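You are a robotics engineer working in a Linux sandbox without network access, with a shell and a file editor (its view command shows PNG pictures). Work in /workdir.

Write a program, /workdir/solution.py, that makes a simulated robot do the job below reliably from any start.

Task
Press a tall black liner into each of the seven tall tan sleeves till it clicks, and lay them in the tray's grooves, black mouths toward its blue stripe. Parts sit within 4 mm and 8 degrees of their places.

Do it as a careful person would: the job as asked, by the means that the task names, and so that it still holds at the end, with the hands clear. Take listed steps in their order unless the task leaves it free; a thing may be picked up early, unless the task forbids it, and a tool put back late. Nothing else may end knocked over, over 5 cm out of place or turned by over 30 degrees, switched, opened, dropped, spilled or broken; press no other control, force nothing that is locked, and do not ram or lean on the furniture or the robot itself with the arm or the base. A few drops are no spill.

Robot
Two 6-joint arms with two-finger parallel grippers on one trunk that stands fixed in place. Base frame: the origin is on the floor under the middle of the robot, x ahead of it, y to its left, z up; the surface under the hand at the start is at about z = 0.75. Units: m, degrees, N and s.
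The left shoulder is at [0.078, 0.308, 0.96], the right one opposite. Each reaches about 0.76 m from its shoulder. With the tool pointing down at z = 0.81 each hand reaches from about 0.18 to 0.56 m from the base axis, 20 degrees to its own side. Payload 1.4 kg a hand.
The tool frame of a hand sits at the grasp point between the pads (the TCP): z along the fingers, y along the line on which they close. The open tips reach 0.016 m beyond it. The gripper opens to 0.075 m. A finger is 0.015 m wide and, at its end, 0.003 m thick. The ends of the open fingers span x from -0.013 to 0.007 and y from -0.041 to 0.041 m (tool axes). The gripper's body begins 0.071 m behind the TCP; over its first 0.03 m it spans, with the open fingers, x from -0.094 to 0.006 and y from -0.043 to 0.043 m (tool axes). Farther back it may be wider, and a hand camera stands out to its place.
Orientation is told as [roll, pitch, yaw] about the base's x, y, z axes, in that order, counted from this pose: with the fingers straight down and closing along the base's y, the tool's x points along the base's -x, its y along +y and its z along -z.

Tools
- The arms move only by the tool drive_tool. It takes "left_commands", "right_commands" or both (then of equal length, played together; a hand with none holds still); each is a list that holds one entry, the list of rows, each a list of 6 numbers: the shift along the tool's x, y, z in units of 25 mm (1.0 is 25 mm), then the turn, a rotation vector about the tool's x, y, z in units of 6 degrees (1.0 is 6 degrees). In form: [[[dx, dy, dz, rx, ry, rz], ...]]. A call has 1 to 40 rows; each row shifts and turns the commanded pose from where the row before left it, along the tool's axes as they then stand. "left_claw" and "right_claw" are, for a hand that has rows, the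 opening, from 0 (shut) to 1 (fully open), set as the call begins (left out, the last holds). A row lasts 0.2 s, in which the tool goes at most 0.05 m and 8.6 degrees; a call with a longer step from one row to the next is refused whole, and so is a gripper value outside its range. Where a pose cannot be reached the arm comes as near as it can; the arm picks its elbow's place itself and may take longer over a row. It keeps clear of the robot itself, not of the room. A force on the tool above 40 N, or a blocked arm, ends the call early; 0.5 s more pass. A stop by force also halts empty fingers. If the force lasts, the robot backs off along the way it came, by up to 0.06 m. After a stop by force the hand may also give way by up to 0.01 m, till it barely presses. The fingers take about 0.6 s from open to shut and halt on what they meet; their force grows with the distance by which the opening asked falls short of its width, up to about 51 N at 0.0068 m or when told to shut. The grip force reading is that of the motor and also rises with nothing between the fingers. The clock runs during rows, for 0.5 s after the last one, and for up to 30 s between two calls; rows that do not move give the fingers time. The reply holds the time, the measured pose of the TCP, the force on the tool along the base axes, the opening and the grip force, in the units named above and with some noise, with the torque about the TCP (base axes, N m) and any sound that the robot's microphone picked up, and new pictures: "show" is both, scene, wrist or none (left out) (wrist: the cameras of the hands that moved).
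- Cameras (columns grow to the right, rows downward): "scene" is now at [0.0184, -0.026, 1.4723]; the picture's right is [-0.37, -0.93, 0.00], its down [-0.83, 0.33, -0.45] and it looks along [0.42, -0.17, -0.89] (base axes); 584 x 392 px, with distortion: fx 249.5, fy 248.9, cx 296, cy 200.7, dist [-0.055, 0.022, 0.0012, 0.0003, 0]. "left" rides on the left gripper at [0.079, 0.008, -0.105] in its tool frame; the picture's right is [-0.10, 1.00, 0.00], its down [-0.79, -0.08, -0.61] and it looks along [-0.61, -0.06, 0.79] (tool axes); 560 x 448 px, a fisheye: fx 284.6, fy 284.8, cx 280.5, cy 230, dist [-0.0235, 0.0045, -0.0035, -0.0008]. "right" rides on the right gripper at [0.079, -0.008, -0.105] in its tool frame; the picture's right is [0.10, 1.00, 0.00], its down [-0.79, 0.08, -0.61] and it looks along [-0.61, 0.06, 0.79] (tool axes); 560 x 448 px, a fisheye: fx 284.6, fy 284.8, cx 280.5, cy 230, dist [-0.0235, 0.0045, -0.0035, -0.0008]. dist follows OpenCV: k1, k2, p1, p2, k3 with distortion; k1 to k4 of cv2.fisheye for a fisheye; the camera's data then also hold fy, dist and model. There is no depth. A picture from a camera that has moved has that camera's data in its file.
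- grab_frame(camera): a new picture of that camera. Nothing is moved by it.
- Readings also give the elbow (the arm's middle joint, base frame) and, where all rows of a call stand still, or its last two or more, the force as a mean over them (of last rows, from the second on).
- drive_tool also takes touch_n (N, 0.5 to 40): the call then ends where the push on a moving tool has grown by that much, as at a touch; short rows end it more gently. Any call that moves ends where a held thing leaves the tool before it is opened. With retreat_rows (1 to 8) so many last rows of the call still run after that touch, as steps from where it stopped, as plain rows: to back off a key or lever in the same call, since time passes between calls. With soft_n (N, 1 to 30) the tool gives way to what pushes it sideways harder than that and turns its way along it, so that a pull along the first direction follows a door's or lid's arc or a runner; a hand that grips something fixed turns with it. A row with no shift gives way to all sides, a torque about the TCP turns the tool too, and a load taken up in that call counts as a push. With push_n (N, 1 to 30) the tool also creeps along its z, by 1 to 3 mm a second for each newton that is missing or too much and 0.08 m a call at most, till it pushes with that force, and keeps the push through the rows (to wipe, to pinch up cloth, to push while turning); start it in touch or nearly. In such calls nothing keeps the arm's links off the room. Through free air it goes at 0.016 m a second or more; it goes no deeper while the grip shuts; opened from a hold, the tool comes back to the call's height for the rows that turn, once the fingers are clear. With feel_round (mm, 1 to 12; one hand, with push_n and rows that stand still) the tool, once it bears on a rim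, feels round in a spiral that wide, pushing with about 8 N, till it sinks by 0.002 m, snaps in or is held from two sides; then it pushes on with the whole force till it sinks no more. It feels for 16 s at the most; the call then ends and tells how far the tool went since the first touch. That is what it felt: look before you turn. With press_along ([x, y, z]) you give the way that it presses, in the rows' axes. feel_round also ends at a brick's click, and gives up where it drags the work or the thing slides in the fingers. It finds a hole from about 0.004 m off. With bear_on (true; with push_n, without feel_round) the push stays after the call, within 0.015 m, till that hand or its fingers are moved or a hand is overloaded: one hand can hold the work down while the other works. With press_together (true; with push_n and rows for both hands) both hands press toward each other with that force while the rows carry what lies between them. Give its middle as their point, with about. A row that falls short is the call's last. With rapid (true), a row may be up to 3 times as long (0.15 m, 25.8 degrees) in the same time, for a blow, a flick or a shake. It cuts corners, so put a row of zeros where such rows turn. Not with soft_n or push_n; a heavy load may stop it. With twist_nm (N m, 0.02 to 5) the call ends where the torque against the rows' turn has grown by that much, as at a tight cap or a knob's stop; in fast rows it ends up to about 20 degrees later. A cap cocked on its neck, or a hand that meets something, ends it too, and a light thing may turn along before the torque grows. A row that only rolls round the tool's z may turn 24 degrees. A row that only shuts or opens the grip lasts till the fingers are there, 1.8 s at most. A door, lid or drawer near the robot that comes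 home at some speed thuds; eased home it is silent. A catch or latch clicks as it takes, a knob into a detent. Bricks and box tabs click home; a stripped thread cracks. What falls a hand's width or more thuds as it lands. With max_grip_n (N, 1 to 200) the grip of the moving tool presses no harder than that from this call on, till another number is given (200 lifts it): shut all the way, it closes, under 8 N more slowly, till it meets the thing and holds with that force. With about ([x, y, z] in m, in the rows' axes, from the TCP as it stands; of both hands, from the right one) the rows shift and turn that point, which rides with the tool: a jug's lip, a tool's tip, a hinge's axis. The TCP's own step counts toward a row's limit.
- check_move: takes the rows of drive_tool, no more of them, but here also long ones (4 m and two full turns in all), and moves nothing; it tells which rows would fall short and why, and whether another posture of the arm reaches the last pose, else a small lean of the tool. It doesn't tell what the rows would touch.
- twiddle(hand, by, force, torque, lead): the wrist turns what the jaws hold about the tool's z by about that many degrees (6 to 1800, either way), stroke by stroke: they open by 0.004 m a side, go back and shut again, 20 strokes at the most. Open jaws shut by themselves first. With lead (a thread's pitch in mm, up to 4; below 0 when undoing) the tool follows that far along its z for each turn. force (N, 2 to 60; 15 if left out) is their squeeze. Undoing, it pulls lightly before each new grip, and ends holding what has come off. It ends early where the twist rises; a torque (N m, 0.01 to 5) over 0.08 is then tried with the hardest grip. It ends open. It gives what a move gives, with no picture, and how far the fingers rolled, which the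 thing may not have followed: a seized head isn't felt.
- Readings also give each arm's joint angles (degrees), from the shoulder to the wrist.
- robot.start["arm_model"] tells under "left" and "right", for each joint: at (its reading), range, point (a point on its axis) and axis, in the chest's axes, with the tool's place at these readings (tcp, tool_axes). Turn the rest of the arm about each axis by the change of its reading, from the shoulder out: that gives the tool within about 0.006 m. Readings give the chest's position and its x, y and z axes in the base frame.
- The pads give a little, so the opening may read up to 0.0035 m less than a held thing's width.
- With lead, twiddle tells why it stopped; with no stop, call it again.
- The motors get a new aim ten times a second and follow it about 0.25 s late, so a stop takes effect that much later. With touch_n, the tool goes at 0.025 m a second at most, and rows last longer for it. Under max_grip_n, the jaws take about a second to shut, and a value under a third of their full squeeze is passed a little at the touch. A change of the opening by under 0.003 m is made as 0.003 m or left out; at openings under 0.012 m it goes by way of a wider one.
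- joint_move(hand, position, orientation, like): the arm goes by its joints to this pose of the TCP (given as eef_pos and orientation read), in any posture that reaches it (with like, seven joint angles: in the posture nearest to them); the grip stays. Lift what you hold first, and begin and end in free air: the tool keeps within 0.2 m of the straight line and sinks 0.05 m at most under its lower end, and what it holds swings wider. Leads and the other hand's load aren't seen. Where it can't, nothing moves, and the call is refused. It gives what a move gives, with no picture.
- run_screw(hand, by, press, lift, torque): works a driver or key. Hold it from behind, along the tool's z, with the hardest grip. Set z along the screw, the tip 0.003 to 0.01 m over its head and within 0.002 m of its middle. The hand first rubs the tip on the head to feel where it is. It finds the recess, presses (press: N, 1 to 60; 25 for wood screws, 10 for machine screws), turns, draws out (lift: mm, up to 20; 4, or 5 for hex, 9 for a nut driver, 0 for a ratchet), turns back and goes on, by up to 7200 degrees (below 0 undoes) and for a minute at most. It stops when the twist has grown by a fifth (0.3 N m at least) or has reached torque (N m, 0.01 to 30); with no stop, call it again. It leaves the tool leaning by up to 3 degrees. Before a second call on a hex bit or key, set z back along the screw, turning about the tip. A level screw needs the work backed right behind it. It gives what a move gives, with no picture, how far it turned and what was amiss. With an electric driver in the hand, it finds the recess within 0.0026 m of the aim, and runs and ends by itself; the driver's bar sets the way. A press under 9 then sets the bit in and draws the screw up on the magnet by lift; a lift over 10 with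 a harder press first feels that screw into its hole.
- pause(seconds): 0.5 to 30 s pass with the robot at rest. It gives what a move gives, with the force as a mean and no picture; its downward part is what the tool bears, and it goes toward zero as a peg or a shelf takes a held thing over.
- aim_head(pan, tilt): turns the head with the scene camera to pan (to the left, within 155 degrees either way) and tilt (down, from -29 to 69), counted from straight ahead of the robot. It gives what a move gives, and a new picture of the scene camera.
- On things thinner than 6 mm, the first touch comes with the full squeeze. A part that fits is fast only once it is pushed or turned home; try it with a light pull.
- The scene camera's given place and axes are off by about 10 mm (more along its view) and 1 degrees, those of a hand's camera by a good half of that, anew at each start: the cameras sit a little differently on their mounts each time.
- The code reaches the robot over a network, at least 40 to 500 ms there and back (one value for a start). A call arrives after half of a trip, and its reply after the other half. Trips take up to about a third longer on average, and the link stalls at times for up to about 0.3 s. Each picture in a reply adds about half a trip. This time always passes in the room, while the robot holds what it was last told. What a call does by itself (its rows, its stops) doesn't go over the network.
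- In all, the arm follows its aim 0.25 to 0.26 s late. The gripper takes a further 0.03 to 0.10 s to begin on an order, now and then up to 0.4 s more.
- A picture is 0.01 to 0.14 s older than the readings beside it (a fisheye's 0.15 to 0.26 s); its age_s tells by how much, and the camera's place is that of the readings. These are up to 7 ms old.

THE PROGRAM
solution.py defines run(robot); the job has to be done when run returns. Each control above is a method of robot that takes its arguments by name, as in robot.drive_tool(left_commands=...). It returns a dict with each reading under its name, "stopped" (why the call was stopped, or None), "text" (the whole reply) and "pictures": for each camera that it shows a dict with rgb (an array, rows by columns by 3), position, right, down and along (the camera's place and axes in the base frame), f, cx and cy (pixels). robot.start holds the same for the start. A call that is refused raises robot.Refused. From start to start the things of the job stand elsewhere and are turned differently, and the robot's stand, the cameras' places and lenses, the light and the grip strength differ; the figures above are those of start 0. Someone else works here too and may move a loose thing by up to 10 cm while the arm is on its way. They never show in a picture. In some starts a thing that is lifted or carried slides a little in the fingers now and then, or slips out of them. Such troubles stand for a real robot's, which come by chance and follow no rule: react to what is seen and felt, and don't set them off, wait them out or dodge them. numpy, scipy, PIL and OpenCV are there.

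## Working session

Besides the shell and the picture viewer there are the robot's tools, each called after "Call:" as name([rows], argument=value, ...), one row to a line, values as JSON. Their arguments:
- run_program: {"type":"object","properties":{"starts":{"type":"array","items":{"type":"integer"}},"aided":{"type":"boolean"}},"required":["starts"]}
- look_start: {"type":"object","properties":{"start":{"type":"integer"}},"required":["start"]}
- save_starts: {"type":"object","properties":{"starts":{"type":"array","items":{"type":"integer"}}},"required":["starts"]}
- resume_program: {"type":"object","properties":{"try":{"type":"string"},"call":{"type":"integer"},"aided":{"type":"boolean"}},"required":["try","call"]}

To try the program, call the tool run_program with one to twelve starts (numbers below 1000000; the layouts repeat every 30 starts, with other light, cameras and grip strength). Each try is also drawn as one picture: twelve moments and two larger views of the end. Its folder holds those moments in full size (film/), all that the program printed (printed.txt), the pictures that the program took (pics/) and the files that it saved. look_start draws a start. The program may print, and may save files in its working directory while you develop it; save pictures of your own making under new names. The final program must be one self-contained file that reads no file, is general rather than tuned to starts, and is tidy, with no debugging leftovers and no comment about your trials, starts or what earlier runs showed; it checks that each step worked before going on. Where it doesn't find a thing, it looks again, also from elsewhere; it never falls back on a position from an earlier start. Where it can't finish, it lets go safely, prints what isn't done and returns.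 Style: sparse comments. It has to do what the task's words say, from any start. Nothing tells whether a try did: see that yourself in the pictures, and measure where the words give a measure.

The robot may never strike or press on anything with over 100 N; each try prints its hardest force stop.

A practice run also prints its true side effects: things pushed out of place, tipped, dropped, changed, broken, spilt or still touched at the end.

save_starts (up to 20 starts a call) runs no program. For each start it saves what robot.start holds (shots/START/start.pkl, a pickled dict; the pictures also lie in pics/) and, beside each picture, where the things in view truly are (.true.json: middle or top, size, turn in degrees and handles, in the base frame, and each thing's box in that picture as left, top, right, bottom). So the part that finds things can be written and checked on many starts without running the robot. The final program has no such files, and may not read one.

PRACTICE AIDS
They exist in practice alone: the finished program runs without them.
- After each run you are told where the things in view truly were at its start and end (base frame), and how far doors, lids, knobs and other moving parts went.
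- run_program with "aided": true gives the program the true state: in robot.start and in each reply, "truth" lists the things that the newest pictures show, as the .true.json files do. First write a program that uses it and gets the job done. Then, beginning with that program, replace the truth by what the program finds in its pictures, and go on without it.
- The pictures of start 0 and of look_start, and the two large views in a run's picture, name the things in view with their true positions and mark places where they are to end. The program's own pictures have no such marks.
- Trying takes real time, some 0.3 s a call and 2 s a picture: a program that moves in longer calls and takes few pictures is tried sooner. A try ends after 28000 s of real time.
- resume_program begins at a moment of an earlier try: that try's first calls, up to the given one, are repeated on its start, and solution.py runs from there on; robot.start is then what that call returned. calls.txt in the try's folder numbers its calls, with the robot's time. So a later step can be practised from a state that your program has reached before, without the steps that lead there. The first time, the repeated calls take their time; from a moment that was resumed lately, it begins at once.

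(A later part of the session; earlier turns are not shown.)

```bash
cd /workdir; cat src/m1_view.py
```

```text
# ---------------------------------------------------------------- pictures and edge fits

FINGER_BACK = np.array([[6.9, 3.1, 14], [6.8, 4.3, 8], [6.8, 5.7, 0], [6.7, 7.5, -10], [6.9, 11.4, -20],
                        [6.9, 15.6, -30], [6.8, 20.0, -40], [7.1, 23.6, -50]]) / 1000
FINGER_SLOPE = np.array([[-10.1, 0.1, 10], [-19.2, 0.3, 0], [-28.9, 1.0, -10], [-37.6, 1.6, -20],
                         [-46.2, 2.1, -30]]) / 1000
FINGER_END = np.array([[7, 0, 16], [7, 3, 16], [-4, 0, 16], [-4, 3, 16]]) / 1000
FINGER_ROOT = np.array([[7, 25, -58], [7, 26, -68], [7, 3, -68], [-62, 3, -45], [-62, 25, -68]]) / 1000


def on_finger(points, opening, side):
    return (points + EY * opening / 2) * [1, side, 1]


def finger_edges(opening):
    rows = []
    for side in (-1, 1):
        for line, outward in ((FINGER_BACK, side), (FINGER_SLOPE, -side)):
            line = on_finger(line, opening, side)
            rows += [(a + t * (b - a), unit(b - a), outward * EY) for a, b in zip(line, line[1:]) for t in (0.25, 0.75)]
        rows += 4 * [(on_finger(FINGER_END[:2].mean(0), opening, side), EY, np.array([0.6, 0, 0.8]))]
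    return np.swapaxes(np.array(rows), 0, 1)


def sample(image, uv):
    flat = np.asarray(uv, np.float32).reshape(-1, 2)
    count = len(flat)
    flat = np.vstack([flat, np.zeros((-count % 1024 + 1024, 2), np.float32)]).reshape(-1, 1024, 2)
    values = cv2.remap(image, flat, None, cv2.INTER_LINEAR).reshape((-1,) + image.shape[2:])
    return values[:count].reshape(np.shape(uv)[:-1] + image.shape[2:])


def linearised(misfit, x, scale):
    """Robust normal equations of a function that takes a batch of parameter vectors."""
    r = misfit(x + np.vstack([np.zeros(len(x)), 1e-6 * np.eye(len(x))]))
    J = (r[1:] - r[0]) / 1e-6
    weighted = J / (scale ** 2 + 2 * r[0] ** 2)
    return weighted @ J.T, weighted @ r[0]


class View:
    """A hand camera's picture. T is the camera's pose, tool the hand's, free the pixels that show the room."""

    def __init__(self, arm, reply, in_the_way=((), ())):
        picture = reply['pictures'][arm.side]
        self.arm, self.opening = arm, reply[arm.side + '_opening']
        self.joints, self.rest = arm.readings(reply)
        self.slack = np.zeros(6)
        self.focal = np.array([picture['f'], picture['fy']])
        self.middle = np.array([picture['cx'], picture['cy']])
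        self.lens = np.r_[np.asarray(picture['dist'], float)[::-1], 1]
        self.rgb = cv2.GaussianBlur(picture['rgb'].astype(np.float32), (0, 0), 0.7)
        self.red, _, blue = cv2.split(self.rgb)
        self.light = np.maximum(self.red, blue)
        self.warmth = self.red - blue
        self.marks, self.finger_marks = {}, None
        self.in_the_way = in_the_way
        self.place()

    def place(self, margin=3):
        self.tool = self.arm.true_pose(self.joints + self.slack) @ self.rest
        self.T = self.tool @ self.arm.mount()
        self.lit = np.zeros(self.red.shape, np.uint8)
        cv2.circle(self.lit, tuple(int(c) for c in self.middle), int(1.06 * self.focal[0]), 1, -1)
        self.lit[:2], self.lit[-2:], self.lit[:, :2], self.lit[:, -2:] = 0, 0, 0, 0
        hand = np.zeros_like(self.lit)
        for side in (-1, 1):
            for piece in (np.vstack([FINGER_END, FINGER_BACK[:4], FINGER_SLOPE[:3]]),
                          np.vstack([FINGER_BACK[3:], FINGER_SLOPE[2:], FINGER_ROOT])):
                self.fill(hand, carried(self.tool, on_finger(piece, self.opening, side)))
        self.fill(hand, carried(self.tool, grid([-0.07, 0.007], np.linspace(-0.05, 0.05, 7), [-0.066, -0.09])))
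        hand[int(self.pixels(carried(self.tool, np.array([[0.007, 0, -0.075]])))[0, 1]):] = 1
        for centre, radius in zip(*self.in_the_way):
            ray = unit(centre - self.T[:3, 3])
            if ray @ self.T[:3, 2] > 0.2:
                ring = heading(np.arange(12) * np.pi / 6) @ frame_of(ray)[:3, :3].T
                self.fill(hand, centre + radius * ring)
        hand = cv2.dilate(hand, cv2.getStructuringElement(cv2.MORPH_ELLIPSE, (2 * margin + 1,) * 2))
        self.free = (self.lit & (1 - hand)).astype(np.float32)

    def fill(self, mask, points, value=1):
        cv2.fillConvexPoly(mask, cv2.convexHull(np.round(self.pixels(points)).astype(np.int32)), value)

    def pixels(self, points, T=None):
        q = carried(inverse(self.T if T is None else T), np.asarray(points))
        r = np.hypot(q[..., 0], q[..., 1]) + 1e-12
        angle = np.minimum(np.arctan2(r, q[..., 2]), 1.4)
        return self.middle + self.focal * q[..., :2] * (angle * np.polyval(self.lens, angle ** 2) / r)[..., None]

    def values(self, image, points):
        return sample(image, self.pixels(points))

    def sees(self, points):
        return self.values(self.free, points) > 0.99

    def across(self, points, tangents, outward):
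        """The pixels of edge points and their unit normals, pointing out of the thing."""
        at = self.pixels(points)
        normal = unit(self.pixels(points + 1e-4 * tangents) - at)[..., ::-1] * [1, -1]
        return at, normal * np.where(dot(normal, self.pixels(points + 1e-4 * outward) - at) < 0, -1, 1)[..., None]

    def edges(self, image, at, normal, reach, least, mask=None):
        """Seeks along each normal where the image falls most. Gives: in view, found, and the pixel."""
        steps = np.arange(-reach - 1, reach + 1.01, 0.5)
        line = at[:, None] + normal[:, None] * steps[:, None]
        along = normal[:, None, ::-1] * [1, -1]
        profile = (sample(image, line - along) + sample(image, line) + sample(image, line + along)) / 3
        free = sample(self.free if mask is None else mask, line) > 0.99
        fall = (profile[:, :-2] - profile[:, 2:]) * (free[:, :-2] & free[:, 2:])
        best = np.clip(np.argmax(fall * (1 - 0.4 * (steps[1:-1] / reach) ** 2), 1), 1, len(steps) - 4)
        rows = np.arange(len(at))
        a, b, c = (fall[rows, best + k] for k in (-1, 0, 1))
        offset = steps[best + 1] + np.clip(0.25 * (a - c) / np.minimum(a - 2 * b + c, -1e-6), -0.5, 0.5)
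        seen = free[:, len(steps) // 2 - 2:len(steps) // 2 + 3].all(1)
        found = seen & (b > least) & (b > 0.9 * np.maximum(a, c)) & (np.minimum(a, c) > 0)
        return seen, found, at + normal * offset[:, None]


# ---------------------------------------------------------------- the fixtures

def rectangle(x, y, half_x, half_y, sign=1):
    rows = []
    for side in (-1, 1):
        rows += [((x + side * half_x, y + t, 0), sign * side * EX) for t in spaced(half_y)]
        rows += [((x + t, y + side * half_y, 0), sign * side * EY) for t in spaced(half_x)]
    return rows


def spaced(half, step=0.007):
    return np.linspace(0.003 - half, half - 0.003, max(2, int(2 * half / step)))


def hole(x, y, radius):
    return [((x + radius * d[0], y + radius * d[1], 0), -d) for d in heading(np.arange(8) * np.pi / 4)]


class Fixture:
    """A bright block on the table, known by the edges of its top. where is (x, y, yaw)."""

    def __init__(self, half, height, inner_edges, loose=True):
        self.half, self.top, self.loose = np.array(half), TABLE + height, loose
        outline = rectangle(0, 0, *half)
        self.points, self.outward = np.swapaxes(np.array(outline + inner_edges, float), 0, 1)
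        self.outline = np.arange(len(self.points)) < len(outline)
        self.where = None

    def frame(self, where=None):
        where = self.where if where is None else where
        return pose(about(UP, where[..., 2]), where * [1, 1, 0] + self.top * UP)

    def across(self, view):
        T = self.frame()
        outward = turned(T, self.outward)
        return view.across(carried(T, self.points), np.cross(UP, outward), outward)

    def guesses(self, view, scales=(1,)):
        """The likeliest places in a picture, from a template match on its top view."""
        cell, corner = 0.003, np.array([0.08, -0.62])
        xy = corner + cell * np.moveaxis(np.mgrid[:250, :380], 0, -1)
        uv = view.pixels(np.dstack([xy, np.full(xy.shape[:2], self.top)]))
        free = (sample(view.free, uv) > 0.99).astype(np.float32)
        bright = np.log(sample(view.red, uv) + 25)
        bright = cv2.GaussianBlur(np.clip(bright - np.median(bright[free > 0]), 0, 0.6) * free, (0, 0), 1)
        bright += 0.3 * (1 - cv2.GaussianBlur(free, (0, 0), 1))
        size = int(norm(self.half) * 1.25 / cell) + 4
        depths = np.where(self.outline, 0.005, 0.003)[:, None]
        best, choice = np.full(free.shape, -1, np.float32), np.zeros(free.shape + (2,))
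        for scale, yaw in grid(scales, np.arange(-180, 180, 4) * DEG):
            kernel = np.zeros((2 * size + 1,) * 2, np.float32)
            for sign in (-1, 1):
                p = (self.points + sign * depths * self.outward) @ about(UP, yaw).T * scale
                np.add.at(kernel, tuple(np.round(p[:, :2] / cell).astype(int).T + size), -sign / len(p))
            score = cv2.filter2D(bright, -1, kernel)
            choice[score > best] = yaw, scale
            best = np.maximum(best, score)
        for _ in range(4):
            i, j = np.unravel_index(np.argmax(best), best.shape)
            yield np.r_[xy[i, j], choice[i, j, 0]]
            best[max(i - 8, 0):i + 9, max(j - 8, 0):j + 9] = -1


GROOVES = 0.044 * np.arange(-3, 4)


def fixtures():
    """The tray's stripe lies toward its own -y."""
    holes = [(x, 0.026) for x in (-0.078, -0.026, 0.026, 0.078)] + [(x, -0.026) for x in (-0.052, 0, 0.052)]
    return (Fixture((0.165, 0.05), 0.012, rectangle(0, -0.042, 0.158, 0.005, -1)),
            Fixture((0.104, 0.052), 0.016, [e for x, y in holes for e in hole(x, y, 0.0107)]),
            Fixture((0.0297, 0.0297), 0.018, [], loose=False))


# ---------------------------------------------------------------- calibration

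ARM_DOUBT = np.r_[[0.012] * 3, [1.5 * DEG] * 3, [2 * DEG] * 3, [4 * DEG] * 3, [0.007] * 3, [0.7 * DEG] * 3,
                  [0.5 * DEG] * 4]
SLACK = np.array([0.1, 0.08, 0.08, 0.15, 0.15, 0.15]) * DEG


class ArmModel:
    """Turns readings into true poses. errors: base (6), joint zeros (6), camera mount (6), sag (4)."""

    def __init__(self, start, side):
        self.side, self.sign = side, 1 if side == 'left' else -1
        chest = pose(np.array(start['chest axes']).T, start['chest position'])
        self.shoulder = chest @ pose(p=[0.06, 0.3 * self.sign, 0])
        self.errors = np.zeros(len(ARM_DOUBT))
        picture = start['pictures'][side]
        axes = Rotation.from_matrix(np.array([picture[k] for k in ('right', 'down', 'along')]).T).as_matrix()
        self.nominal_mount = inverse(read_pose(start, side)) @ pose(axes, picture['position'])

    def readings(self, reply):
        """The joint angles, and the small pose that makes up for their rounding."""
        q = read_joints(reply, self.side)
        return q, inverse(self.shoulder @ forward(q)) @ read_pose(reply, self.side)

    def bent(self, q, errors):
        pitch = np.cumsum(q[..., 1:4], -1)
        fore, hand = np.cos(pitch[..., 1]), np.cos(pitch[..., 2]) * np.cos(q[..., 4])
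        load = np.stack([np.sin(pitch[..., 0]) + fore - 1.2, fore - 0.7, hand - 0.3,
                         np.sin(pitch[..., 2]) * np.sin(q[..., 4])], -1)
        return errors[..., 6:12] + (errors[..., 18:22] * load) @ np.eye(6)[1:5]

    def true_pose(self, q, errors=None):
        errors = self.errors if errors is None else errors
        return self.shoulder @ twist(errors[..., :6]) @ forward(q + self.bent(q, errors))

    def joints_for(self, T):
        q, spare = backward(inverse(self.shoulder @ twist(self.errors[:6])) @ T)
        return q - self.bent(q - self.errors[6:12], self.errors), spare

    def mount(self, errors=None):
        return self.nominal_mount @ twist((self.errors if errors is None else errors)[..., 12:18])


class Calibration:
    """A filter over both arms' errors and the fixtures' places, fed with the edges in every picture."""

    def __init__(self, arms, room):
        self.arms, self.fixtures, self.hider = arms, room.fixtures, room.hider
        doubt = np.r_[ARM_DOUBT, ARM_DOUBT, np.ones(3 * len(self.fixtures))]
        self.mean, self.covariance = np.zeros(len(doubt)), np.diag(doubt ** 2)
        self.latest = self.covariance.copy()

    def slots(self, thing):
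        size = len(ARM_DOUBT)
        if thing in self.arms:
            return size * self.arms.index(thing) + np.arange(size)
        return 2 * size + 3 * self.fixtures.index(thing) + np.arange(3)

    def state(self):
        return np.concatenate([a.errors for a in self.arms]
                              + [np.zeros(3) if f.where is None else f.where for f in self.fixtures])

    def adopt(self, x):
        for arm in self.arms:
            arm.errors = x[self.slots(arm)].copy()
        for fixture in self.known():
            fixture.where = x[self.slots(fixture)].copy()

    def known(self):
        return [f for f in self.fixtures if f.where is not None]

    def restart(self, fixture, where):
        slots = self.slots(fixture)
        fixture.where, self.mean[slots] = where.copy(), where
        self.covariance[slots], self.covariance[:, slots] = 0, 0
        self.covariance[slots, slots] = [0.01, 0.01, 1]

    def misfit(self, view):
        arm, size = view.arm, len(ARM_DOUBT)

        def residuals(x):
            mount = arm.mount(x[:, :size])
            camera = arm.true_pose(view.joints + x[:, -6:], x[:, :size]) @ view.rest @ mount
            parts = [np.zeros((len(x), 0))]
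            for fixture, (chosen, at, normal) in view.marks.items():
                k = size + 3 * self.fixtures.index(fixture)
                points = carried(fixture.frame(x[:, k:k + 3]), fixture.points[chosen])
                parts.append(dot(view.pixels(points, camera) - at, normal))
            if view.finger_marks:
                points, at, normal = view.finger_marks
                parts.append(dot(view.pixels(points, mount) - at, normal))
            return np.hstack(parts)
        return residuals

    def solve(self, views, scale=0.7, rounds=2, keep=False):
        size = len(self.mean)
        x = np.concatenate([self.state()] + [v.slack for v in views])
        prior = np.diag(np.r_[np.zeros(size), np.tile(SLACK ** -2, len(views))])
        prior[:size, :size] = np.linalg.inv(self.covariance)
        for _ in range(rounds):
            H, g = prior.copy(), prior @ (x - np.r_[self.mean, np.zeros(len(x) - size)])
            for k, view in enumerate(views):
                slots = np.r_[self.slots(view.arm), 2 * len(ARM_DOUBT):size, size + 6 * k + np.arange(6)]
                H_view, g_view = linearised(self.misfit(view), x[slots], scale)
                H[np.ix_(slots, slots)] += H_view
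                g[slots] += g_view
            x = x - np.linalg.solve(H, g)
        self.adopt(x)
        for k, view in enumerate(views):
            view.slack = x[size + 6 * k:][:6]
            view.place()
        self.latest = np.linalg.inv(H)[:size, :size]
        if keep:
            self.mean, self.covariance = x[:size], self.latest.copy()

    def doubt(self, arm, q):
        """How far off the things in a picture may appear at these joint angles (m)."""
        slots, size = self.slots(arm), len(ARM_DOUBT)
        errors = arm.errors + np.vstack([np.zeros(size), 1e-6 * np.eye(size)])
        spots = carried(arm.true_pose(q[..., None, :], errors) @ arm.mount(errors), 0.12 * np.array([[-1, -1, 2], [1, -1, 2]]))
        J = (spots[..., 1:, :, :] - spots[..., :1, :, :]).reshape(q.shape[:-1] + (size, 6)) / 1e-6
        known = [s for f in self.known()[:1] for s in self.slots(f)[:2]]
        covariance = self.latest[np.ix_(slots, slots)]
        if known:
            link = self.latest[np.ix_(slots, known)]
            covariance = covariance - link @ np.linalg.solve(self.latest[np.ix_(known, known)], link.T)
        return np.sqrt(np.einsum('...ik,ij,...jk->...', J, covariance, J) / 2)

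    def clear(self, view, fixture):
        """Which of a fixture's edge points are neither hidden nor seen at a grazing angle."""
        points = carried(fixture.frame(), fixture.points)
        return (unit(view.T[:3, 3] - points)[:, 2] > 0.25) & ~self.hider(fixture)(view, points)

    def mark(self, view, reach, fixtures):
        """Finds the fixtures' edges. Gives for each how many are in view and the share that lies as foreseen."""
        view.marks, result = {}, {}
        for fixture in fixtures:
            at, normal = fixture.across(view)
            seen, found, pixel = view.edges(view.red, at, normal, reach, 5)
            seen &= self.clear(view, fixture)
            found &= seen
            view.marks[fixture] = found, pixel[found], normal[found]
            result[fixture] = seen.mean(), np.sum(found & (norm(pixel - at) < 0.9)) / max(seen.sum(), 1)
        return result

    def lock(self, view, fixtures, reaches, others=()):
        for reach in reaches:
            self.mark(view, reach, fixtures)
            self.solve([*others, view], max(0.7, reach / 3))
        return self.mark(view, 2, fixtures)

    def aim(self, view, span):
        """Turns the camera's assumed pose until the known fixtures roughly cover their pictures."""
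        points, outward = (np.vstack([f(x) for x in self.known()])[::2] for f in (
            lambda x: carried(x.frame(), x.points[x.outline]), lambda x: turned(x.frame(), x.outward[x.outline])))
        image, pivot = cv2.GaussianBlur(np.log(view.red + 25), (0, 0), 2), pose(p=0.13 * UP)
        for step in (span / 6, span / 18):
            tries = view.T @ pivot @ pose(rot(grid(*[np.arange(-6, 7) * step] * 3))) @ inverse(pivot)
            inner, outer = (view.pixels(points + d * outward, tries) for d in (-0.004, 0.004))
            fall = np.clip(sample(image, inner) - sample(image, outer), -0.3, 0.5)
            view.T = tries[np.argmax(np.sum(fall * sample(view.free, inner) * sample(view.free, outer), 1))]

    def find_fingers(self, view):
        points, tangents, outward = finger_edges(view.opening)
        arm, slots = view.arm, self.slots(view.arm)
        dark, lit = -view.light, view.lit.astype(np.float32)
        if view.finger_marks is None and self.covariance[slots[12], slots[12]] > 0.003 ** 2:
            tries = arm.mount() @ pose(p=grid(*[np.arange(-10, 11) * 0.002] * 2, np.arange(-4, 5) * 0.005))
            inner, outer = (view.pixels(points + d * outward, tries) for d in (-0.0015, 0.0015))
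            fall = np.minimum(np.log(sample(view.light, outer) + 15) - np.log(sample(view.light, inner) + 15), 0.8)
            mount = tries[np.argmax(np.sum(fall - sample(view.light, inner) / 200, 1))]
        else:
            mount = arm.mount()
        for reach in (5, 3, 2):
            view.tool = view.T @ inverse(mount)
            at, normal = view.across(carried(view.tool, points), turned(view.tool, tangents), turned(view.tool, outward))
            _, found, pixel = view.edges(dark, at, normal, reach, 5, lit)
            view.finger_marks = points[found], pixel[found], normal[found]
            H, g = linearised(lambda x: dot(view.pixels(points[found], mount @ twist(x)) - pixel[found], normal[found]),
                              np.zeros(6), reach / 3)
            mount = mount @ twist(-np.linalg.solve(H + np.diag(ARM_DOUBT[12:18] ** -2), g))
        return mount

    def snapshot(self, views):
        """Gives a function that undoes what is learnt from now on."""
        state, places = self.state(), [f.where for f in self.fixtures]
        beliefs = self.mean.copy(), self.covariance.copy(), self.latest.copy()
        fits = [(v, v.slack.copy(), dict(v.marks)) for v in views]

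        def undo():
            self.adopt(state)
            self.mean, self.covariance, self.latest = (b.copy() for b in beliefs)
            for fixture, where in zip(self.fixtures, places):
                fixture.where = where
            for view, slack, marks in fits:
                view.slack, view.marks = slack.copy(), dict(marks)
                view.place()
        return undo

    def find(self, fixture, view, others=(), scales=(1,)):
        """Seeks a fixture anywhere in the picture."""
        undo = self.snapshot([*others, view])
        rest = [f for f in view.marks if f is not fixture]
        for where in list(fixture.guesses(view, scales)):
            self.restart(fixture, where)
            in_view, share = self.lock(view, rest + [fixture], (9, 6, 4, 3, 2), others)[fixture]
            if in_view > 0.6 and share > 0.75:
                return True
            undo()
        return False

    def locate(self, view, others=()):
        """Fits the view to the fixtures that it shows. Gives those that aren't where they should be."""
        undo = self.snapshot([*others, view])
        doubt = self.doubt(view.arm, view.joints)
        shown = [f for f, (in_view, _) in self.mark(view, 2, self.known()).items() if in_view > 0.15 or doubt > 0.01]
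        amiss = []
        for span in (0, 5 * DEG, 14 * DEG)[:2 + (doubt > 0.005)] if shown else ():
            if span:
                self.aim(view, span)
            result = self.lock(view, shown, (9, 6, 4, 3, 2) if doubt > 0.003 else (5, 3, 2), others)
            good = [f for f, (in_view, share) in result.items() if in_view > 0.15 and share > 0.7]
            amiss = [f for f, (in_view, share) in result.items() if in_view > 0.4 and share < 0.5 and f.loose]
            if good and (doubt < 0.005 or (not amiss and sum(result[f][0] for f in good if f.loose) > 0.55)):
                self.lock(view, good, (2,), others)
                return amiss
            undo()
        view.marks = {}
        return amiss
```

```bash
cd /workdir; cat src/m2_parts.py src/m3_room.py
```

```text
# ---------------------------------------------------------------- the parts

class Shape:
    """A solid of revolution. Stations are (place along the axis toward the mouth, radius) in mm."""

    def __init__(self, name, closed_end, sides, mouth, waist):
        self.name, self.waist = name, waist / 1000
        self.ends, self.sides = np.array([closed_end, mouth]) / 1000, np.array(sides) / 1000
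        self.half, self.radius = self.ends[1, 0], self.ends[1, 1]

    def outline(self, centre, axis, eye):
        """Points of the silhouette as seen from eye, with their tangents and outward directions."""
        centre, axis = centre[..., None, :], axis[..., None, :]
        ahead = dot(eye - centre, axis)[..., None]
        aside = eye - centre - ahead * axis
        toward = unit(aside)
        sideways = np.cross(axis, toward)
        arc = np.array([-56, -28, 0, 28, 56]) * DEG
        side = np.repeat([-1, 1], len(self.sides))[:, None]
        s, r = np.tile(self.sides, (2, 1)).T[..., None]
        lean = np.minimum(r / norm(aside)[..., None], 0.9)
        radial = side * np.sqrt(1 - lean ** 2) * sideways + lean * toward
        pieces = [(centre + s * axis + r * radial, axis + 0 * radial, radial)]
        for s, r in self.ends:
            radial = np.sin(arc)[:, None] * sideways - np.sign(s * (ahead - s)) * np.cos(arc)[:, None] * toward
            pieces.append((centre + s * axis + r * radial, np.cross(axis, radial), radial + np.sign(s) * axis))
        return [np.concatenate(p, -2) for p in zip(*pieces)]

    def contrast(self, view):
        return -view.light if self is LINER else view.warmth

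    def likeness(self, view):
        if self is LINER:
            level = np.median(view.light[view.free > 0])
            return np.clip(2.4 - 4 * view.light / level, 0, 1) * np.clip(2.6 + 7 * view.warmth / (view.light + 10), 0, 1)
        return np.clip(4 * view.warmth / (view.red + 20) - 0.7, 0, 1)


BAMBOO = [(-25, 11.5), (-19, 11.1), (-13, 10.9), (-7, 10.85), (-1, 11.1), (12, 11.25), (17, 11), (23, 11.5)]
SLEEVE = Shape('sleeve', (-28.8, 11.2), BAMBOO, (29, 11.5), 11)
LINER = Shape('liner', (-27.3, 8.6), [(s, 9.5) for s in range(-23, 20, 6)], (27.3, 11.3), 9.5)
CASE = Shape('case', (-29.5, 11.1), BAMBOO, (29.5, 11.5), 10.8)

SEAT = TABLE + 0.008
FREE = np.array([0.02, 0.02, 0.004, 0.15, 0.15, 0.5])
RESTING = np.array([0.02, 0.02, 0.0004, 0.02, 0.02, 0.5])


class Part:
    """axis points to the mouth."""

    def __init__(self, shape, centre, axis):
        self.shape, self.centre, self.axis = shape, np.array(centre, float), unit(axis)

    def moved(self, T):
        return Part(self.shape, turned(T, self.centre) + T[:3, 3], turned(T, self.axis))

    def at(self, along):
        return self.centre + along * self.axis

    def distance(self, points):
        d = points - self.centre
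        along = d @ self.axis
        return outside(np.abs(along) - self.shape.half, np.sqrt(np.abs(dot(d, d) - along ** 2)) - self.shape.radius)

    def marks(self, view, reach, hidden):
        points, tangents, outward = self.shape.outline(self.centre, self.axis, view.T[:3, 3])
        at, normal = view.across(points, tangents, outward)
        seen, found, pixel = view.edges(self.shape.contrast(view), at, normal, reach, 4)
        seen &= ~hidden(view, points)
        return seen, found & seen, pixel, normal, dot(pixel - at, normal)

    def fit(self, views, hidden, doubt=FREE, axes=np.eye(3), reaches=(0.005, 0.003, 0.0015)):
        """Fits the silhouettes. doubt tells how far it may shift along and turn about the given axes.
        Gives the share of the outline that is in view and the share of that which lies on edges."""
        centre, axis, x = self.centre, self.axis, np.zeros(6)

        def placed(x):
            return centre + x[..., :3] @ axes.T, turned(rot(x[..., 3:] @ axes.T), axis)

        scales = [v.focal[0] / norm(v.T[:3, 3] - centre) for v in views]
        for reach in reaches:
            marks = [self.marks(v, max(2, round(reach * s)), hidden) for v, s in zip(views, scales)]

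            def misfit(x):
                return np.hstack([dot(v.pixels(self.shape.outline(*placed(x), v.T[:3, 3])[0][:, found]) - pixel[found],
                                      normal[found]) / max(1, reach * s / 2)
                                  for v, s, (_, found, pixel, normal, _) in zip(views, scales, marks)])
            for _ in range(2):
                H, g = linearised(misfit, x, 0.7)
                x = x - np.linalg.solve(H + np.diag(doubt ** -2), g + x / doubt ** 2)
            self.centre, self.axis = placed(x)
        seen, good = 0, 0
        for view, scale in zip(views, scales):
            visible, found, _, _, off = self.marks(view, 3, hidden)
            seen, good = seen + visible, good + (found & (np.abs(off) < 0.7 + 0.0004 * scale))
        return np.mean(seen > 0), good.sum() / max(seen.sum(), 1)

    def mouthiness(self, views, hidden):
        """Above 0 if the pictures show the mouth where it is taken to be, below 0 if at the other end."""
        votes = []
        for view in views:
            to_eye = view.T[:3, 3] - self.centre
            sideways = unit(np.cross(self.axis, to_eye))
            for end in (-1, 1):
                if self.shape is LINER:
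                    for side in (-1, 1):
                        ear = self.at(end * 0.0264) + side * np.array([[0.007], [0.0105], [0.015]]) * sideways
                        inner, middle, outer = view.values(view.light, ear)
                        if view.sees(ear).all() and not hidden(view, ear).any() and outer > inner + 15:
                            votes.append(end * (0.45 - np.clip((middle - inner) / (outer - inner), 0, 1)) * 3)
                else:
                    face = self.at(end * self.shape.half)
                    spots = np.array([face, self.centre + self.shape.waist * np.cross(sideways, self.axis)])
                    if end * self.axis @ unit(view.T[:3, 3] - face) > 0.35 and view.sees(spots).all():
                        bore, wall = view.values(view.red, spots)
                        votes.append(end * np.clip((0.75 - bore / wall) * 4, -1, 1))
        return np.sum(votes) / (len(votes) + 0.5)

    def orient(self, views, hidden):
        self.sureness = self.mouthiness(views, hidden)
        if self.sureness < 0:
            self.axis, self.sureness = -self.axis, -self.sureness


def outside(*gaps):
    """Signed distance from a box or a cylinder, given the distances beyond its faces."""
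    return np.sqrt(sum(np.maximum(g, 0) ** 2 for g in gaps)) + np.minimum(np.maximum.reduce(gaps), 0)


# ---------------------------------------------------------------- the room

CELL, CORNER = 0.003, np.array([0.12, -0.75])
CELLS = CORNER + CELL * np.moveaxis(np.mgrid[:240, :460], 0, -1)
STAND_FRONT, STAND_TOP = 0.166, 0.86
DISH_FLOOR, GROOVE_FLOOR = TABLE + 0.004, TABLE + 0.0065


def level(z):
    return np.dstack([CELLS, np.broadcast_to(z, CELLS.shape[:2])])


def on_map(image, points):
    uv = (points[..., :2] - CORNER)[..., ::-1] / CELL
    return sample(image, np.clip(uv, 0, np.array(image.shape[::-1]) - 1))


def distances(mask):
    """Signed distance from the edge of a region of the map."""
    inner, outer = (cv2.distanceTransform(m.astype(np.uint8), cv2.DIST_L2, 5) for m in (mask, ~mask))
    return np.minimum(outer - inner, 1000) * CELL


def opened(mask, size):
    return cv2.morphologyEx(mask.astype(np.uint8), cv2.MORPH_OPEN, np.ones((size, size), np.uint8)) > 0


def oblong(half_x, half_y, yaw, rim):
    """A template that is positive within a rectangle and negative on a rim around it."""
    size = int((np.hypot(half_x, half_y) + 1.5 * rim) / CELL)
    xy = CELL * np.moveaxis(np.mgrid[-size:size + 1, -size:size + 1], 0, -1) @ about(UP, yaw)[:2, :2]
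    gap = np.max(np.abs(xy) - [half_x, half_y], -1)
    inner, outer = (gap < 0) & (gap > -2 * rim), (gap > CELL / 2) & (gap < rim)
    return (inner / inner.sum() - outer / outer.sum()).astype(np.float32)


def matches(image, half_x, half_y, yaws, rim):
    scores = np.array([cv2.filter2D(image.astype(np.float32), -1, oblong(half_x, half_y, yaw, rim)) for yaw in yaws])
    return scores.max(0), yaws[scores.argmax(0)]


def peaks(score, least):
    found = np.argwhere((score > least) & (score >= cv2.dilate(score, np.ones((7, 7), np.uint8))))
    return sorted(map(tuple, found), key=lambda cell: -score[cell])[:25]


class Room:
    """What stands on the table. dish is the grey tray that the sleeves come on."""

    def __init__(self):
        self.tray, self.rack, self.nest = self.fixtures = fixtures()
        self.dish = Fixture((0.12, 0.085), 0.016, [])
        self.parts = []
        self.mat = np.zeros(CELLS.shape[:2], np.float32)
        self.clutter = [(distances(CELLS[..., 0] > 0.58), 0.28)]

    def boxes(self, skip=()):
        for fixture in self.fixtures:
            if fixture.where is not None and fixture not in skip:
                yield fixture.frame(), np.r_[fixture.half, 0]
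        if self.dish.where is not None:
            for k, side in ((0, -1), (0, 1), (1, -1), (1, 1)):
                half = np.r_[self.dish.half, 0]
                middle, half[k] = side * (half[k] - 0.003) * np.eye(3)[k], 0.004
                yield self.dish.frame() @ pose(p=middle), half
            yield shifted(self.dish.frame(), (DISH_FLOOR - self.dish.top) * UP), np.r_[self.dish.half, 0]

    def distance(self, points, skip=(), clutter=True):
        """From the nearest thing, the robot's stand and the table included."""
        flat = points.reshape(-1, 3)
        d = np.minimum(flat[:, 2] - TABLE, outside(flat[:, 0] - STAND_FRONT - 0.002, flat[:, 2] - STAND_TOP))
        for image, height in self.clutter if clutter else ():
            d = np.minimum(d, outside(on_map(image, flat), flat[:, 2] - TABLE - height))
        low = flat[:, 2] < TABLE + 0.17
        near, least = flat[low], d[low]
        if len(near):
            lo, hi = near.min(0), near.max(0)
            for T, half in self.boxes(skip):
                x, y, z = carried(inverse(T), near).T
                least = np.minimum(least, outside(np.abs(x) - half[0], np.abs(y) - half[1], z))
            for part in self.parts:
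                if part not in skip and np.all((part.centre > lo - 0.08) & (part.centre < hi + 0.08)):
                    least = np.minimum(least, part.distance(near))
        d[low] = least
        return d.reshape(points.shape[:-1])

    def hider(self, *skip):
        """A test for the points that things other than these hide from a view."""
        def hidden(view, points):
            steps = np.r_[0.004:0.03:0.005, 0.03:0.125:0.01][:, None, None]
            return self.distance(points + steps * unit(view.T[:3, 3] - points), skip, False).min(0) < 0.0005
        return hidden

    def within(self, fixture, points, margin=0):
        if fixture.where is None:
            return np.zeros(points.shape[:-1], bool)
        local = turned(inverse(fixture.frame()), points - fixture.frame()[:3, 3])
        return np.all(np.abs(local[..., :2]) < fixture.half + margin, -1)

    def floor(self, points):
        z = np.where(self.within(self.dish, points), DISH_FLOOR, TABLE)
        z = np.where(self.within(self.rack, points), self.rack.top, z)
        return np.where(self.within(self.tray, points), GROOVE_FLOOR, z)

    def cover(self, view, things):
        """Which pixels show the table around these things."""
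        mask = view.free.copy()
        for thing in things:
            if isinstance(thing, Part):
                ends = np.array([thing.at(s * (thing.shape.half + 0.002)) for s in (-1, 1)])
                ring = carried(frame_of(thing.axis), 0.014 * heading(np.arange(12) * np.pi / 6))
                view.fill(mask, (ends[:, None] + ring).reshape(-1, 3), 0)
            elif thing.where is not None:
                rim = thing.points[thing.outline] + 0.004 * thing.outward[thing.outline]
                view.fill(mask, carried(thing.frame(), np.vstack([rim, rim - (thing.top - TABLE) * UP])), 0)
        return mask

    def matted(self, views, z, things):
        """For each cell of the map, how many views show it and how many of them show the blue or green mat."""
        seen, mat = 0, 0
        for view in views:
            uv = view.pixels(level(z))
            rgb, clear = sample(view.rgb, uv), sample(self.cover(view, things), uv) > 0.99
            seen = seen + clear
            mat = mat + (clear & (rgb[..., 0] + 6 < 0.8 * np.max(rgb[..., 1:], -1)))
        return seen, mat

    def find_dish(self, views):
        seen, mat = self.matted(views, TABLE + 0.012, self.fixtures)
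        solid = np.where(seen > 0, mat < 0.2 * seen, 0.3)
        score, yaw = matches(solid, *self.dish.half, np.arange(0, 180, 2) * DEG, 0.012)
        best = np.unravel_index(np.argmax(score), score.shape)
        self.dish.where = np.r_[CELLS[best], yaw[best]] if score[best] > 0.55 else None

    def chart(self, views):
        """Maps the free mat and the clutter: what is broad is taken to be tall."""
        seen, mat = self.matted(views, TABLE, [*self.fixtures, self.dish, *self.parts])
        self.mat = distances(~opened(mat > 0, 2))
        other = (seen >= 2) & (mat == 0) & (CELLS[..., 0] > 0.21)
        tall = opened(other, 13) | opened((mat == 0) & (CELLS[..., 0] > 0.56), 35)
        self.clutter = [(distances(tall), 0.28), (distances(opened(other, 3)), 0.014)]

    def fused(self, views, shape, z):
        total, seen = 0, 0
        for view in views:
            points = level(z)
            uv = view.pixels(points)
            weight = (sample(view.free, uv) > 0.99) * np.maximum(unit(view.T[:3, 3] - points)[..., 2] - 0.3, 0)
            total, seen = total + weight * sample(shape.likeness(view), uv), seen + weight
        return (total / np.maximum(seen, 0.1)) ** 2

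    def guesses(self, views, shape):
        floor = self.floor(level(TABLE))
        lying = floor + (shape.waist + shape.radius) / 2
        score, yaw = matches(self.fused(views, shape, lying), shape.half, shape.waist, np.arange(0, 180, 10) * DEG, 0.008)
        for cell in peaks(score, 0.3):
            yield Part(shape, np.r_[CELLS[cell], lying[cell]], heading(yaw[cell]))
        floor = np.where(self.within(self.nest, level(TABLE)), SEAT, floor)
        column = np.minimum(*(self.fused(views, shape, floor + shape.half + dz) for dz in (-0.018, 0.018)))
        for cell in peaks(matches(column, 0.009, 0.009, np.zeros(1), 0.008)[0], 0.35):
            yield Part(shape, np.r_[CELLS[cell], floor[cell] + shape.half], UP)

    def seek(self, views, shapes=(SLEEVE, LINER)):
        """Adds the parts that these views show and that aren't known yet."""
        fits = []
        for shape in shapes:
            for part in self.guesses(views, shape):
                if self.is_new(part):
                    chosen = best_views(views, part)
                    doubt = FREE if len(chosen) > 2 else RESTING
                    in_view, share = part.fit(chosen, self.hider(), doubt) if chosen else (0, 0)
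                    if in_view > 0.6 and share > 0.6:
                        fits.append((share, part, chosen, doubt))
        for share, part, chosen, doubt in sorted(fits, key=lambda fit: -fit[0]):
            if self.is_new(part):
                part.orient(chosen, self.hider())
                if part.fit(chosen, self.hider(), doubt, reaches=(0.003, 0.0015))[1] > 0.72:
                    self.parts.append(part)

    def is_new(self, part):
        return all(other.distance(part.at(np.array([[-0.015], [0], [0.015]]))).min() > 0.002 for other in self.parts)


def best_views(views, part, count=5):
    box = part.at(np.array([[-0.03], [-0.015], [0], [0.015], [0.03]]))
    showing = [v for v in views if v.sees(box).mean() > 0.5 and norm(v.T[:3, 3] - part.centre) < 0.6]
    return sorted(showing, key=lambda v: norm(v.T[:3, 3] - part.centre) / v.sees(box).mean())[:count]
```

```bash
cd /workdir; cat src/m4_arm.py src/m5_look.py src/m6_hand.py
```

```text
# ---------------------------------------------------------------- moving an arm

JAW = 0.075
HOVER = 0.045


def finger_points():
    """Points on one finger's surface, y counted from its inner face."""
    rows = []
    for z in (16, 12, 8, 4, 0, -5, -10, -17, -24, -31, -40, -50, -62):
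        back = np.interp(-z, [-16, 0, 30, 38, 45, 50], [-4, -19, -46, -62, -80, -96])
        thick = np.interp(-z, [-16, 0, 10, 20, 30, 55], [3, 5.7, 7.5, 11, 16, 25])
        rows += [(x, thick, z) for x in np.linspace(back, 7, int(np.ceil((7 - back) / 13)) + 1)] + [(back, 0, z), (7, 0, z)]
    return np.array(rows) / 1000


FINGER = finger_points()
HOUSING = np.vstack([np.c_[grid([-88, -58, -28, 2], [-37, -12, 12, 37], [-72, -84]), np.full(32, 9)],
                     [[-83, y, -97, 15] for y in (-15, 15)], [[-44, 0, z, 34] for z in (-110, -138, -166)],
                     [[x, 0, -115, 12] for x in (5, 25, 45, 65)]]) / 1000


def rest_rows(count):
    return [[0.0] * 6] * count


class Arm(ArmModel):
    """held is the part between the fingers, in the tool's frame."""

    def __init__(self, robot, side, room):
        super().__init__(robot.start, side)
        self.robot, self.room, self.reply = robot, room, robot.start
        self.other, self.held, self.slack = None, None, np.zeros(6)

    def joints(self):
        return read_joints(self.reply, self.side)

    def opening(self):
        return self.reply[self.side + '_opening']

    def tool(self):
        q, rest = self.readings(self.reply)
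        return self.true_pose(q + self.slack) @ rest

    def links(self, q):
        """Spheres round the arm above the hand."""
        elbow, pitch, wrist, _ = chain(q + self.bent(q, self.errors))
        ends = np.stack([0 * elbow, elbow, pitch, wrist[..., :3, 3]], -2)
        centres = np.array([np.interp(np.r_[0.4:2:0.17, 2, 2.5], range(4), w) for w in np.eye(4)]).T @ ends
        return carried(self.shoulder @ twist(self.errors[:6]), centres), np.full(centres.shape[-2], 0.045)

    def hand(self, opening):
        """Spheres round the hand, in the tool's frame; the fingertips get the least margin."""
        fingers = np.vstack([on_finger(FINGER, opening, side) for side in (-1, 1)])
        lens = self.mount()[:3, 3] - 0.004 * self.mount()[:3, 2]
        return np.vstack([fingers, HOUSING[:, :3], lens]), np.r_[0.0016 - 0.04 * fingers[:, 2], HOUSING[:, 3], 0.021]

    def bulk(self):
        """A few large spheres round the whole arm as it stands."""
        centres, radii = self.links(self.joints())
        hand = np.array([[0, 0, -5, 45], [-15, 0, -55, 62], [-65, 0, -70, 60], [-44, 0, -125, 42], [-44, 0, -170, 42],
                         [30, 0, -115, 22], [60, 0, -115, 22], [86, 0, -114, 26]]) / 1000
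        return np.vstack([centres, carried(self.tool(), hand[:, :3])]), np.r_[radii, hand[:, 3]]

    def gaps(self, q, opening, skip=(), load=None, other=True):
        """For each posture, how far each sphere of the arm is from touching something."""
        points, radii = self.hand(opening)
        if load:
            points = np.vstack([points, load.at(np.linspace(-1, 1, 5)[:, None] * (load.shape.half - 0.008))])
            radii = np.r_[radii, np.full(5, 0.012)]
        hand, (links, thick) = carried(self.true_pose(q), points), self.links(q)
        spheres = np.concatenate([hand, links], -2)
        gaps = self.room.distance(spheres, skip)
        as_read = carried(self.shoulder @ forward(q), points)
        pedestal = outside(np.hypot(hand[..., 0] - 0.06, np.abs(hand[..., 1]) - 0.3) - 0.06, hand[..., 2] - 1.01)
        stand = outside(as_read[..., 0] - STAND_FRONT, as_read[..., 2] - STAND_TOP)
        gaps[..., :len(points)] = np.minimum(gaps[..., :len(points)], np.minimum(stand - 0.002, pedestal))
        if other:
            centres, sizes = self.other.bulk()
            coarse = spheres[..., ::3, :]
            gaps[..., ::3] = np.minimum(gaps[..., ::3], np.min(norm(coarse[..., None, :] - centres) - sizes, -1) - 0.01)
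        return gaps - np.r_[radii, thick]

    def strain(self, T):
        """Joint angles for tool poses, and a cost that grows toward the limits of the arm."""
        q, spare = self.joints_for(T)
        room = np.minimum(q - LOWEST, HIGHEST - q) - np.array([2, 2, 2, 2.5, 8, 3]) * DEG
        cost = 0.5 * np.exp(-np.maximum(room, 0) / (6 * DEG)).sum(-1) + np.exp(-np.maximum(spare, 0) / 0.012)
        return q, np.where((room.min(-1) > 0) & (spare > 0.005), cost, np.inf)

    def appraise(self, T, opening, skip=(), rise=HOVER):
        """What it costs to take up these tool poses from above; infinite where that can't be done."""
        q, cost = self.strain(T)
        cost = (cost + self.strain(shifted(T, rise * UP))[1]) / 2
        corners = carried(T, np.array([[-0.096, 0, -0.05], [0.086, 0, -0.114], [-0.044, 0, -0.166]]))
        ok = np.isfinite(cost) & (corners[..., 2].min(-1) > TABLE + 0.005)
        gaps = self.gaps(q[ok], opening, skip, other=False)
        crowding = np.exp(-np.maximum(gaps, 0) / 0.003).sum(-1)
        cost[ok] += np.where(gaps.min(-1, initial=1) > 0, 0.3 * np.log1p(crowding) + 0.3 * crowding.clip(0, 50) ** 0.5, np.inf)
        return np.where(ok, cost, np.inf)

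    def call(self, rows, claw=None, **options):
        if claw is not None:
            options[self.side + '_claw'] = float(np.clip(claw / JAW, 0, 1))
        self.reply = self.other.reply = self.robot.drive_tool(**{self.side + '_commands': [rows]}, **options)
        return self.reply

    def follow(self, way, pace=1.0, rest=0, **options):
        """Runs through joint angles, easing in and out. Gives the reason if it was stopped."""
        way = np.vstack([self.joints(), way])
        fine = np.linspace(0, len(way) - 1, 16 * len(way))
        dense = np.stack([np.interp(fine, range(len(way)), w) for w in way.T], 1)
        steps = inverse(forward(dense[:-1])) @ forward(dense[1:])
        effort = np.r_[0, np.cumsum(np.maximum(norm(steps[:, :3, 3]) / 0.04, norm(rotvec(steps[:, :3, :3])) / (8 * DEG)))]
        count = int(np.ceil(1.6 * effort[-1] / pace + 1e-6))
        marks = effort[-1] * (1 - np.cos(np.pi * np.arange(1, count + 1) / count)) / 2
        poses = self.shoulder @ forward(np.stack([np.interp(marks, effort, d) for d in dense.T], 1))
        steps = inverse(np.concatenate([[read_pose(self.reply, self.side)], poses[:-1]])) @ poses
        rows = np.c_[steps[:, :3, 3] / 0.025, rotvec(steps[:, :3, :3]) / (6 * DEG)].tolist() + rest_rows(rest)
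        show = options.pop('show', None)
        for k in range(0, len(rows), 40):
            last = {'show': show} if show and k + 40 >= len(rows) else {}
            if self.call(rows[k:k + 40], **options, **last)['stopped']:
                return self.reply['stopped']

    def line(self, T, pace=0.5, **options):
        poses = between(self.tool(), T, np.linspace(0, 1, 6)[1:])
        return self.follow(self.joints_for(poses)[0] - self.slack, pace, **options)

    def off(self, T, point=np.zeros(3)):
        """How far a point on the tool is from where the pose would put it."""
        return (carried(T, point[None]) - carried(self.tool(), point[None]))[0]

    def settle(self, T, tolerance, pace=0.5, tries=4, **options):
        for _ in range(tries):
            stopped = self.line(T, pace, rest=1, **options)
            if stopped or norm(self.off(T)) < tolerance:
                return stopped

    def route(self, goal, opening, rng):
        """Joint angles that lead to the goal clear of everything."""
        start = self.joints()

        def raised(q, rise):
            return np.clip(self.joints_for(shifted(self.true_pose(q), rise * UP))[0], LOWEST + 0.02, HIGHEST - 0.02)

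        def judge(way):
            way = np.array([start, *way, goal])
            length = norm(np.diff(way, axis=0) * [0.45, 0.4, 0.3, 0.2, 0.15, 0.08])
            marks, covered = np.linspace(0, length.sum(), int(length.sum() / 0.012) + 3), np.r_[0, np.cumsum(length)]
            gap = self.gaps(np.stack([np.interp(marks, covered, w) for w in way.T], 1), opening, load=self.held).min(-1)
            wanted = np.minimum(0.02, np.minimum(gap[0] + 0.25 * marks, gap[-1] + 0.25 * marks[::-1]))
            if gap.min() < min(0.002, gap[0] - 0.001, gap[-1] - 0.001):
                return np.inf, 1
            lack = np.maximum(wanted - gap - 0.002, 0).max()
            return length.sum() + 60 * lack, lack

        ways = [[]] + [[raised(start, a), raised(goal, b)] for a, b in ((0.03, 0.03), (0.06, 0.06), (0.11, 0.11))]
        best = np.inf, None
        for k in range(60):
            if k < len(ways):
                way = ways[k]
            else:
                middle = (start + goal) / 2 + rng.normal([0, -0.3, 0, 0, 0, 0], 0.25)
                way = [raised(start, rng.uniform(0.01, 0.1)), np.clip(middle, LOWEST + 0.1, HIGHEST - 0.1),
                       raised(goal, rng.uniform(0.01, 0.1))]
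            cost, lack = judge(way)
            if cost < best[0]:
                best = cost, way
            if lack < 0.001 or (k > 15 and best[1] is not None):
                break
        if best[1] is None:
            raise Trouble(f'no clear way for the {self.side} arm')
        return [*best[1], goal]


# ---------------------------------------------------------------- looking around

BENCH = np.c_[grid(np.arange(0.2, 0.7, 0.06), np.arange(-0.54, 0.37, 0.06)), np.full(144, TABLE)]


class Team:
    """Both arms, the room and the ways to keep the picture of it true."""

    def __init__(self, robot):
        self.rng = np.random.default_rng(0)
        self.room = Room()
        self.right, self.left = self.arms = [Arm(robot, side, self.room) for side in ('right', 'left')]
        self.right.other, self.left.other = self.left, self.right
        self.calibration = Calibration(self.arms, self.room)

    def move(self, arm, q, claw=None, pace=1.0, look=False):
        arm.slack = np.zeros(6)
        way = arm.route(q, max(arm.opening(), claw or 0), self.rng)
        stopped = arm.follow(way, pace, claw=claw, **({'rest': 2, 'show': 'wrist'} if look else {}))
        if stopped:
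            raise Trouble(f'the {arm.side} arm was stopped on its way: {stopped}')

    def park(self, arm):
        q = np.array([25 * arm.sign, -12, 8, 78, 0, 0]) * DEG
        if norm(arm.joints() - q) > 0.15:
            self.move(arm, q)

    def travel(self, arm, q, **options):
        self.park(arm.other)
        self.move(arm, q, **options)

    def picture(self, arm):
        if arm.side not in arm.reply['pictures']:
            arm.call(rest_rows(2), show='wrist')
        view = View(arm, arm.reply, arm.other.bulk())
        arm.reply = dict(arm.reply, pictures={})
        return view

    def look(self, arm):
        """Takes a picture and corrects the arm's and the fixtures' places by it."""
        view, calibration = self.picture(arm), self.calibration
        for fixture in calibration.known():
            slots = calibration.slots(fixture)
            calibration.covariance[slots, slots] += fixture.loose * np.array([0.0003, 0.0003, 0.001]) ** 2
        view.amiss = [f for f in calibration.locate(view) if not calibration.find(f, view)]
        calibration.solve([view], keep=True)
        arm.slack = view.slack
        return view

    def in_sight(self, arm, q, points):
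        """How well the camera shows each point from each posture, from 0 to 1."""
        tool = arm.true_pose(q)
        eye = carried(tool, arm.mount()[None, :3, 3])
        x, y, z = np.moveaxis(carried(inverse(tool), points) - arm.mount()[:3, 3], -1, 0)
        far = norm(points - eye)
        inside = (x < 0.1 * z) & (x > -0.55 * z) & (np.abs(y) < 0.68 * far)
        return inside * np.clip(((eye - points)[..., 2] / far - 0.45) * 4, 0, 1) * np.minimum(0.3 / far, 1)

    def vantage(self, arm, points, weights, curiosity=0):
        """A posture, clear of everything, from which the camera shows the weighted points."""
        low, high = np.array([[-70, -25, -55, -10, -50, -105], [35, 65, 45, 83, 50, 105]]) * DEG
        q = self.rng.uniform(low, high, (12000, 6)) * [arm.sign, 1, 1, 1, 1, 1]
        tool = arm.true_pose(q)
        q = q[(tool[:, 2, 2] < -0.55) & (tool[:, 2, 3] > TABLE + 0.11) & (tool[:, 2, 3] < TABLE + 0.33)]
        gain = self.in_sight(arm, q, points) @ weights / np.sum(weights)
        gain -= 0.03 * norm((q - arm.joints()) * [1.5, 1, 1, 0.7, 0.7, 0.5])
        if curiosity:
            corners = [carried(f.frame(), grid(*np.outer(f.half, [-1, 1]), [0])) for f in self.calibration.known()]
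            held = self.in_sight(arm, q, np.vstack(corners)).clip(0, 0.5).mean(-1) * 2
            q, gain = q[held > 0.5], (gain + 0.3 * held)[held > 0.5]
            doubt = self.calibration.doubt(arm, q)
            gain += curiosity * (np.log(doubt) - 2 * np.log(np.maximum(doubt, 0.012)))
        for some in np.array_split(q[np.argsort(-gain)][:600], 12):
            clear = arm.gaps(some, JAW, load=arm.held, other=False).min(-1, initial=1) > 0.035
            if clear.any():
                return some[clear][0]
        raise Trouble(f'no place for the {arm.side} arm to look from')

    def calibrate(self):
        """Learns the arms' errors from a round of pictures, and gives these."""
        calibration, views, seen = self.calibration, [], np.zeros(len(BENCH))
        for arm in self.arms:
            error = inverse(arm.nominal_mount) @ calibration.find_fingers(View(arm, arm.reply))
            arm.errors[12:18] = np.r_[error[:3, 3], rotvec(error[:3, :3])]
        for arm in self.arms:
            count = 0
            for _ in range(20):
                lacking = [f for f in self.room.fixtures if f.where is None]
                if count >= 8 and not lacking:
                    break
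                weights = 0.35 ** seen
                if lacking:
                    weights = (weights + 0.3) * (np.abs(BENCH[:, 1] + 0.08) < 0.3) * (BENCH[:, 0] < 0.57)
                q = self.vantage(arm, BENCH, weights, 0 if lacking else 0.25)
                self.travel(arm, q, claw=JAW if count < 2 else 0.055, look=True)
                view = self.picture(arm)
                seen += self.in_sight(arm, q, BENCH)
                if count < 3:
                    calibration.find_fingers(view)
                calibration.locate(view, views)
                for fixture in lacking:
                    if view.marks or not calibration.known() and fixture.loose:
                        calibration.find(fixture, view, views, (1,) if view.marks else (0.88, 1, 1.12))
                if view.marks:
                    views.append(view)
                    count += 1
            else:
                raise Trouble('the tray, the rack and the nest could not be made out')
        for view in views:
            calibration.mark(view, 3, list(view.marks))
        calibration.solve(views, keep=True)
        return views


# ---------------------------------------------------------------- picking and placing

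SQUEEZE = 25
IN_HAND = np.array([0.003, 0.0003, 0.003, 0.02, 0.1, 0.02])


def grip(slant, flip, along, depth=0.0065):
    """The tool's pose in a part's frame. slant is 0 from the mouth and 90 from the side; with flip 1 the camera
    is on the mouth's side; the fingertips lie at along and reach depth beyond the axis."""
    z = -np.array([np.sin(slant * DEG), 0, np.cos(slant * DEG)])
    R = np.stack([np.cross(flip * EY, z), flip * EY, z], 1)
    tips = FINGER_END[::2] @ R.T
    return pose(R, [-depth - tips[:, 0].min(), 0, along - tips[:, 2].mean()])


def grip_of(held):
    y = unit(EY - held.axis[1] * held.axis)
    y = y if np.cross(y, held.axis)[2] < 0 else -y
    return inverse(pose(np.stack([np.cross(y, held.axis), y, held.axis], 1), held.centre))


def stances(part, grips):
    """Tool poses for each grip and each turn about the part's axis."""
    turns = np.arange(0, 360, 10) if abs(part.axis[2]) > 0.7 else np.array([0, -6, 6, -12, 12])
    return frame_of(part.axis, part.centre) @ pose(about(UP, turns * DEG)) @ grips[..., None, :, :]


def nearest_stance(part, grip_pose, T):
    """The tool pose for this grip whose turn about the part's axis is most like T's."""
    frame = frame_of(part.axis, part.centre)
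    M = (inverse(frame) @ T @ inverse(grip_pose))[:2, :2]
    return frame @ pose(about(UP, np.arctan2(M[1, 0] - M[0, 1], M[0, 0] + M[1, 1]))) @ grip_pose


class Hands(Team):
    def see_held(self, arm, view):
        """Fits the held part in the picture; gives the share of its outline that was found."""
        part = arm.held.moved(view.tool)
        in_view, share = part.fit([view], self.room.hider(), IN_HAND, view.tool[:3, :3], (0.003, 0.002, 0.001))
        arm.held = part.moved(inverse(view.tool))
        return in_view, share

    def pick(self, arm, part, grip_pose, T, opening):
        self.travel(arm, arm.joints_for(shifted(T, HOVER * UP))[0], claw=0.06, look=True)
        view = self.look(arm)
        before = part.centre
        print('pre', part.fit([view], self.room.hider(part), RESTING), (part.centre - before) * 1e3, view.slack / DEG, len(view.marks))
        T = nearest_stance(part, grip_pose, T)
        arm.settle(shifted(T, 0.02 * UP), 0.0015, claw=opening)
        arm.settle(T, 0.001, pace=0.3)
        print('at', arm.off(T) * 1e3, arm.reply[arm.side + '_ft_force'])
        arm.call(rest_rows(2), claw=0, max_grip_n=SQUEEZE)
        print('closed', arm.opening(), arm.reply[arm.side + '_gripper_force'], arm.off(T) * 1e3)
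        held = part.moved(inverse(arm.tool()))
        print('held', held.centre * 1e3, held.axis)
        arm.held = Part(part.shape, held.centre * [1, 0, 1], held.axis * [1, 0, 1])
        self.room.parts.remove(part)
        arm.line(shifted(T, HOVER * UP), rest=2, show='wrist')
        view = self.look(arm)
        print('in hand', self.see_held(arm, view), arm.held.centre * 1e3, arm.held.axis, arm.opening())
```

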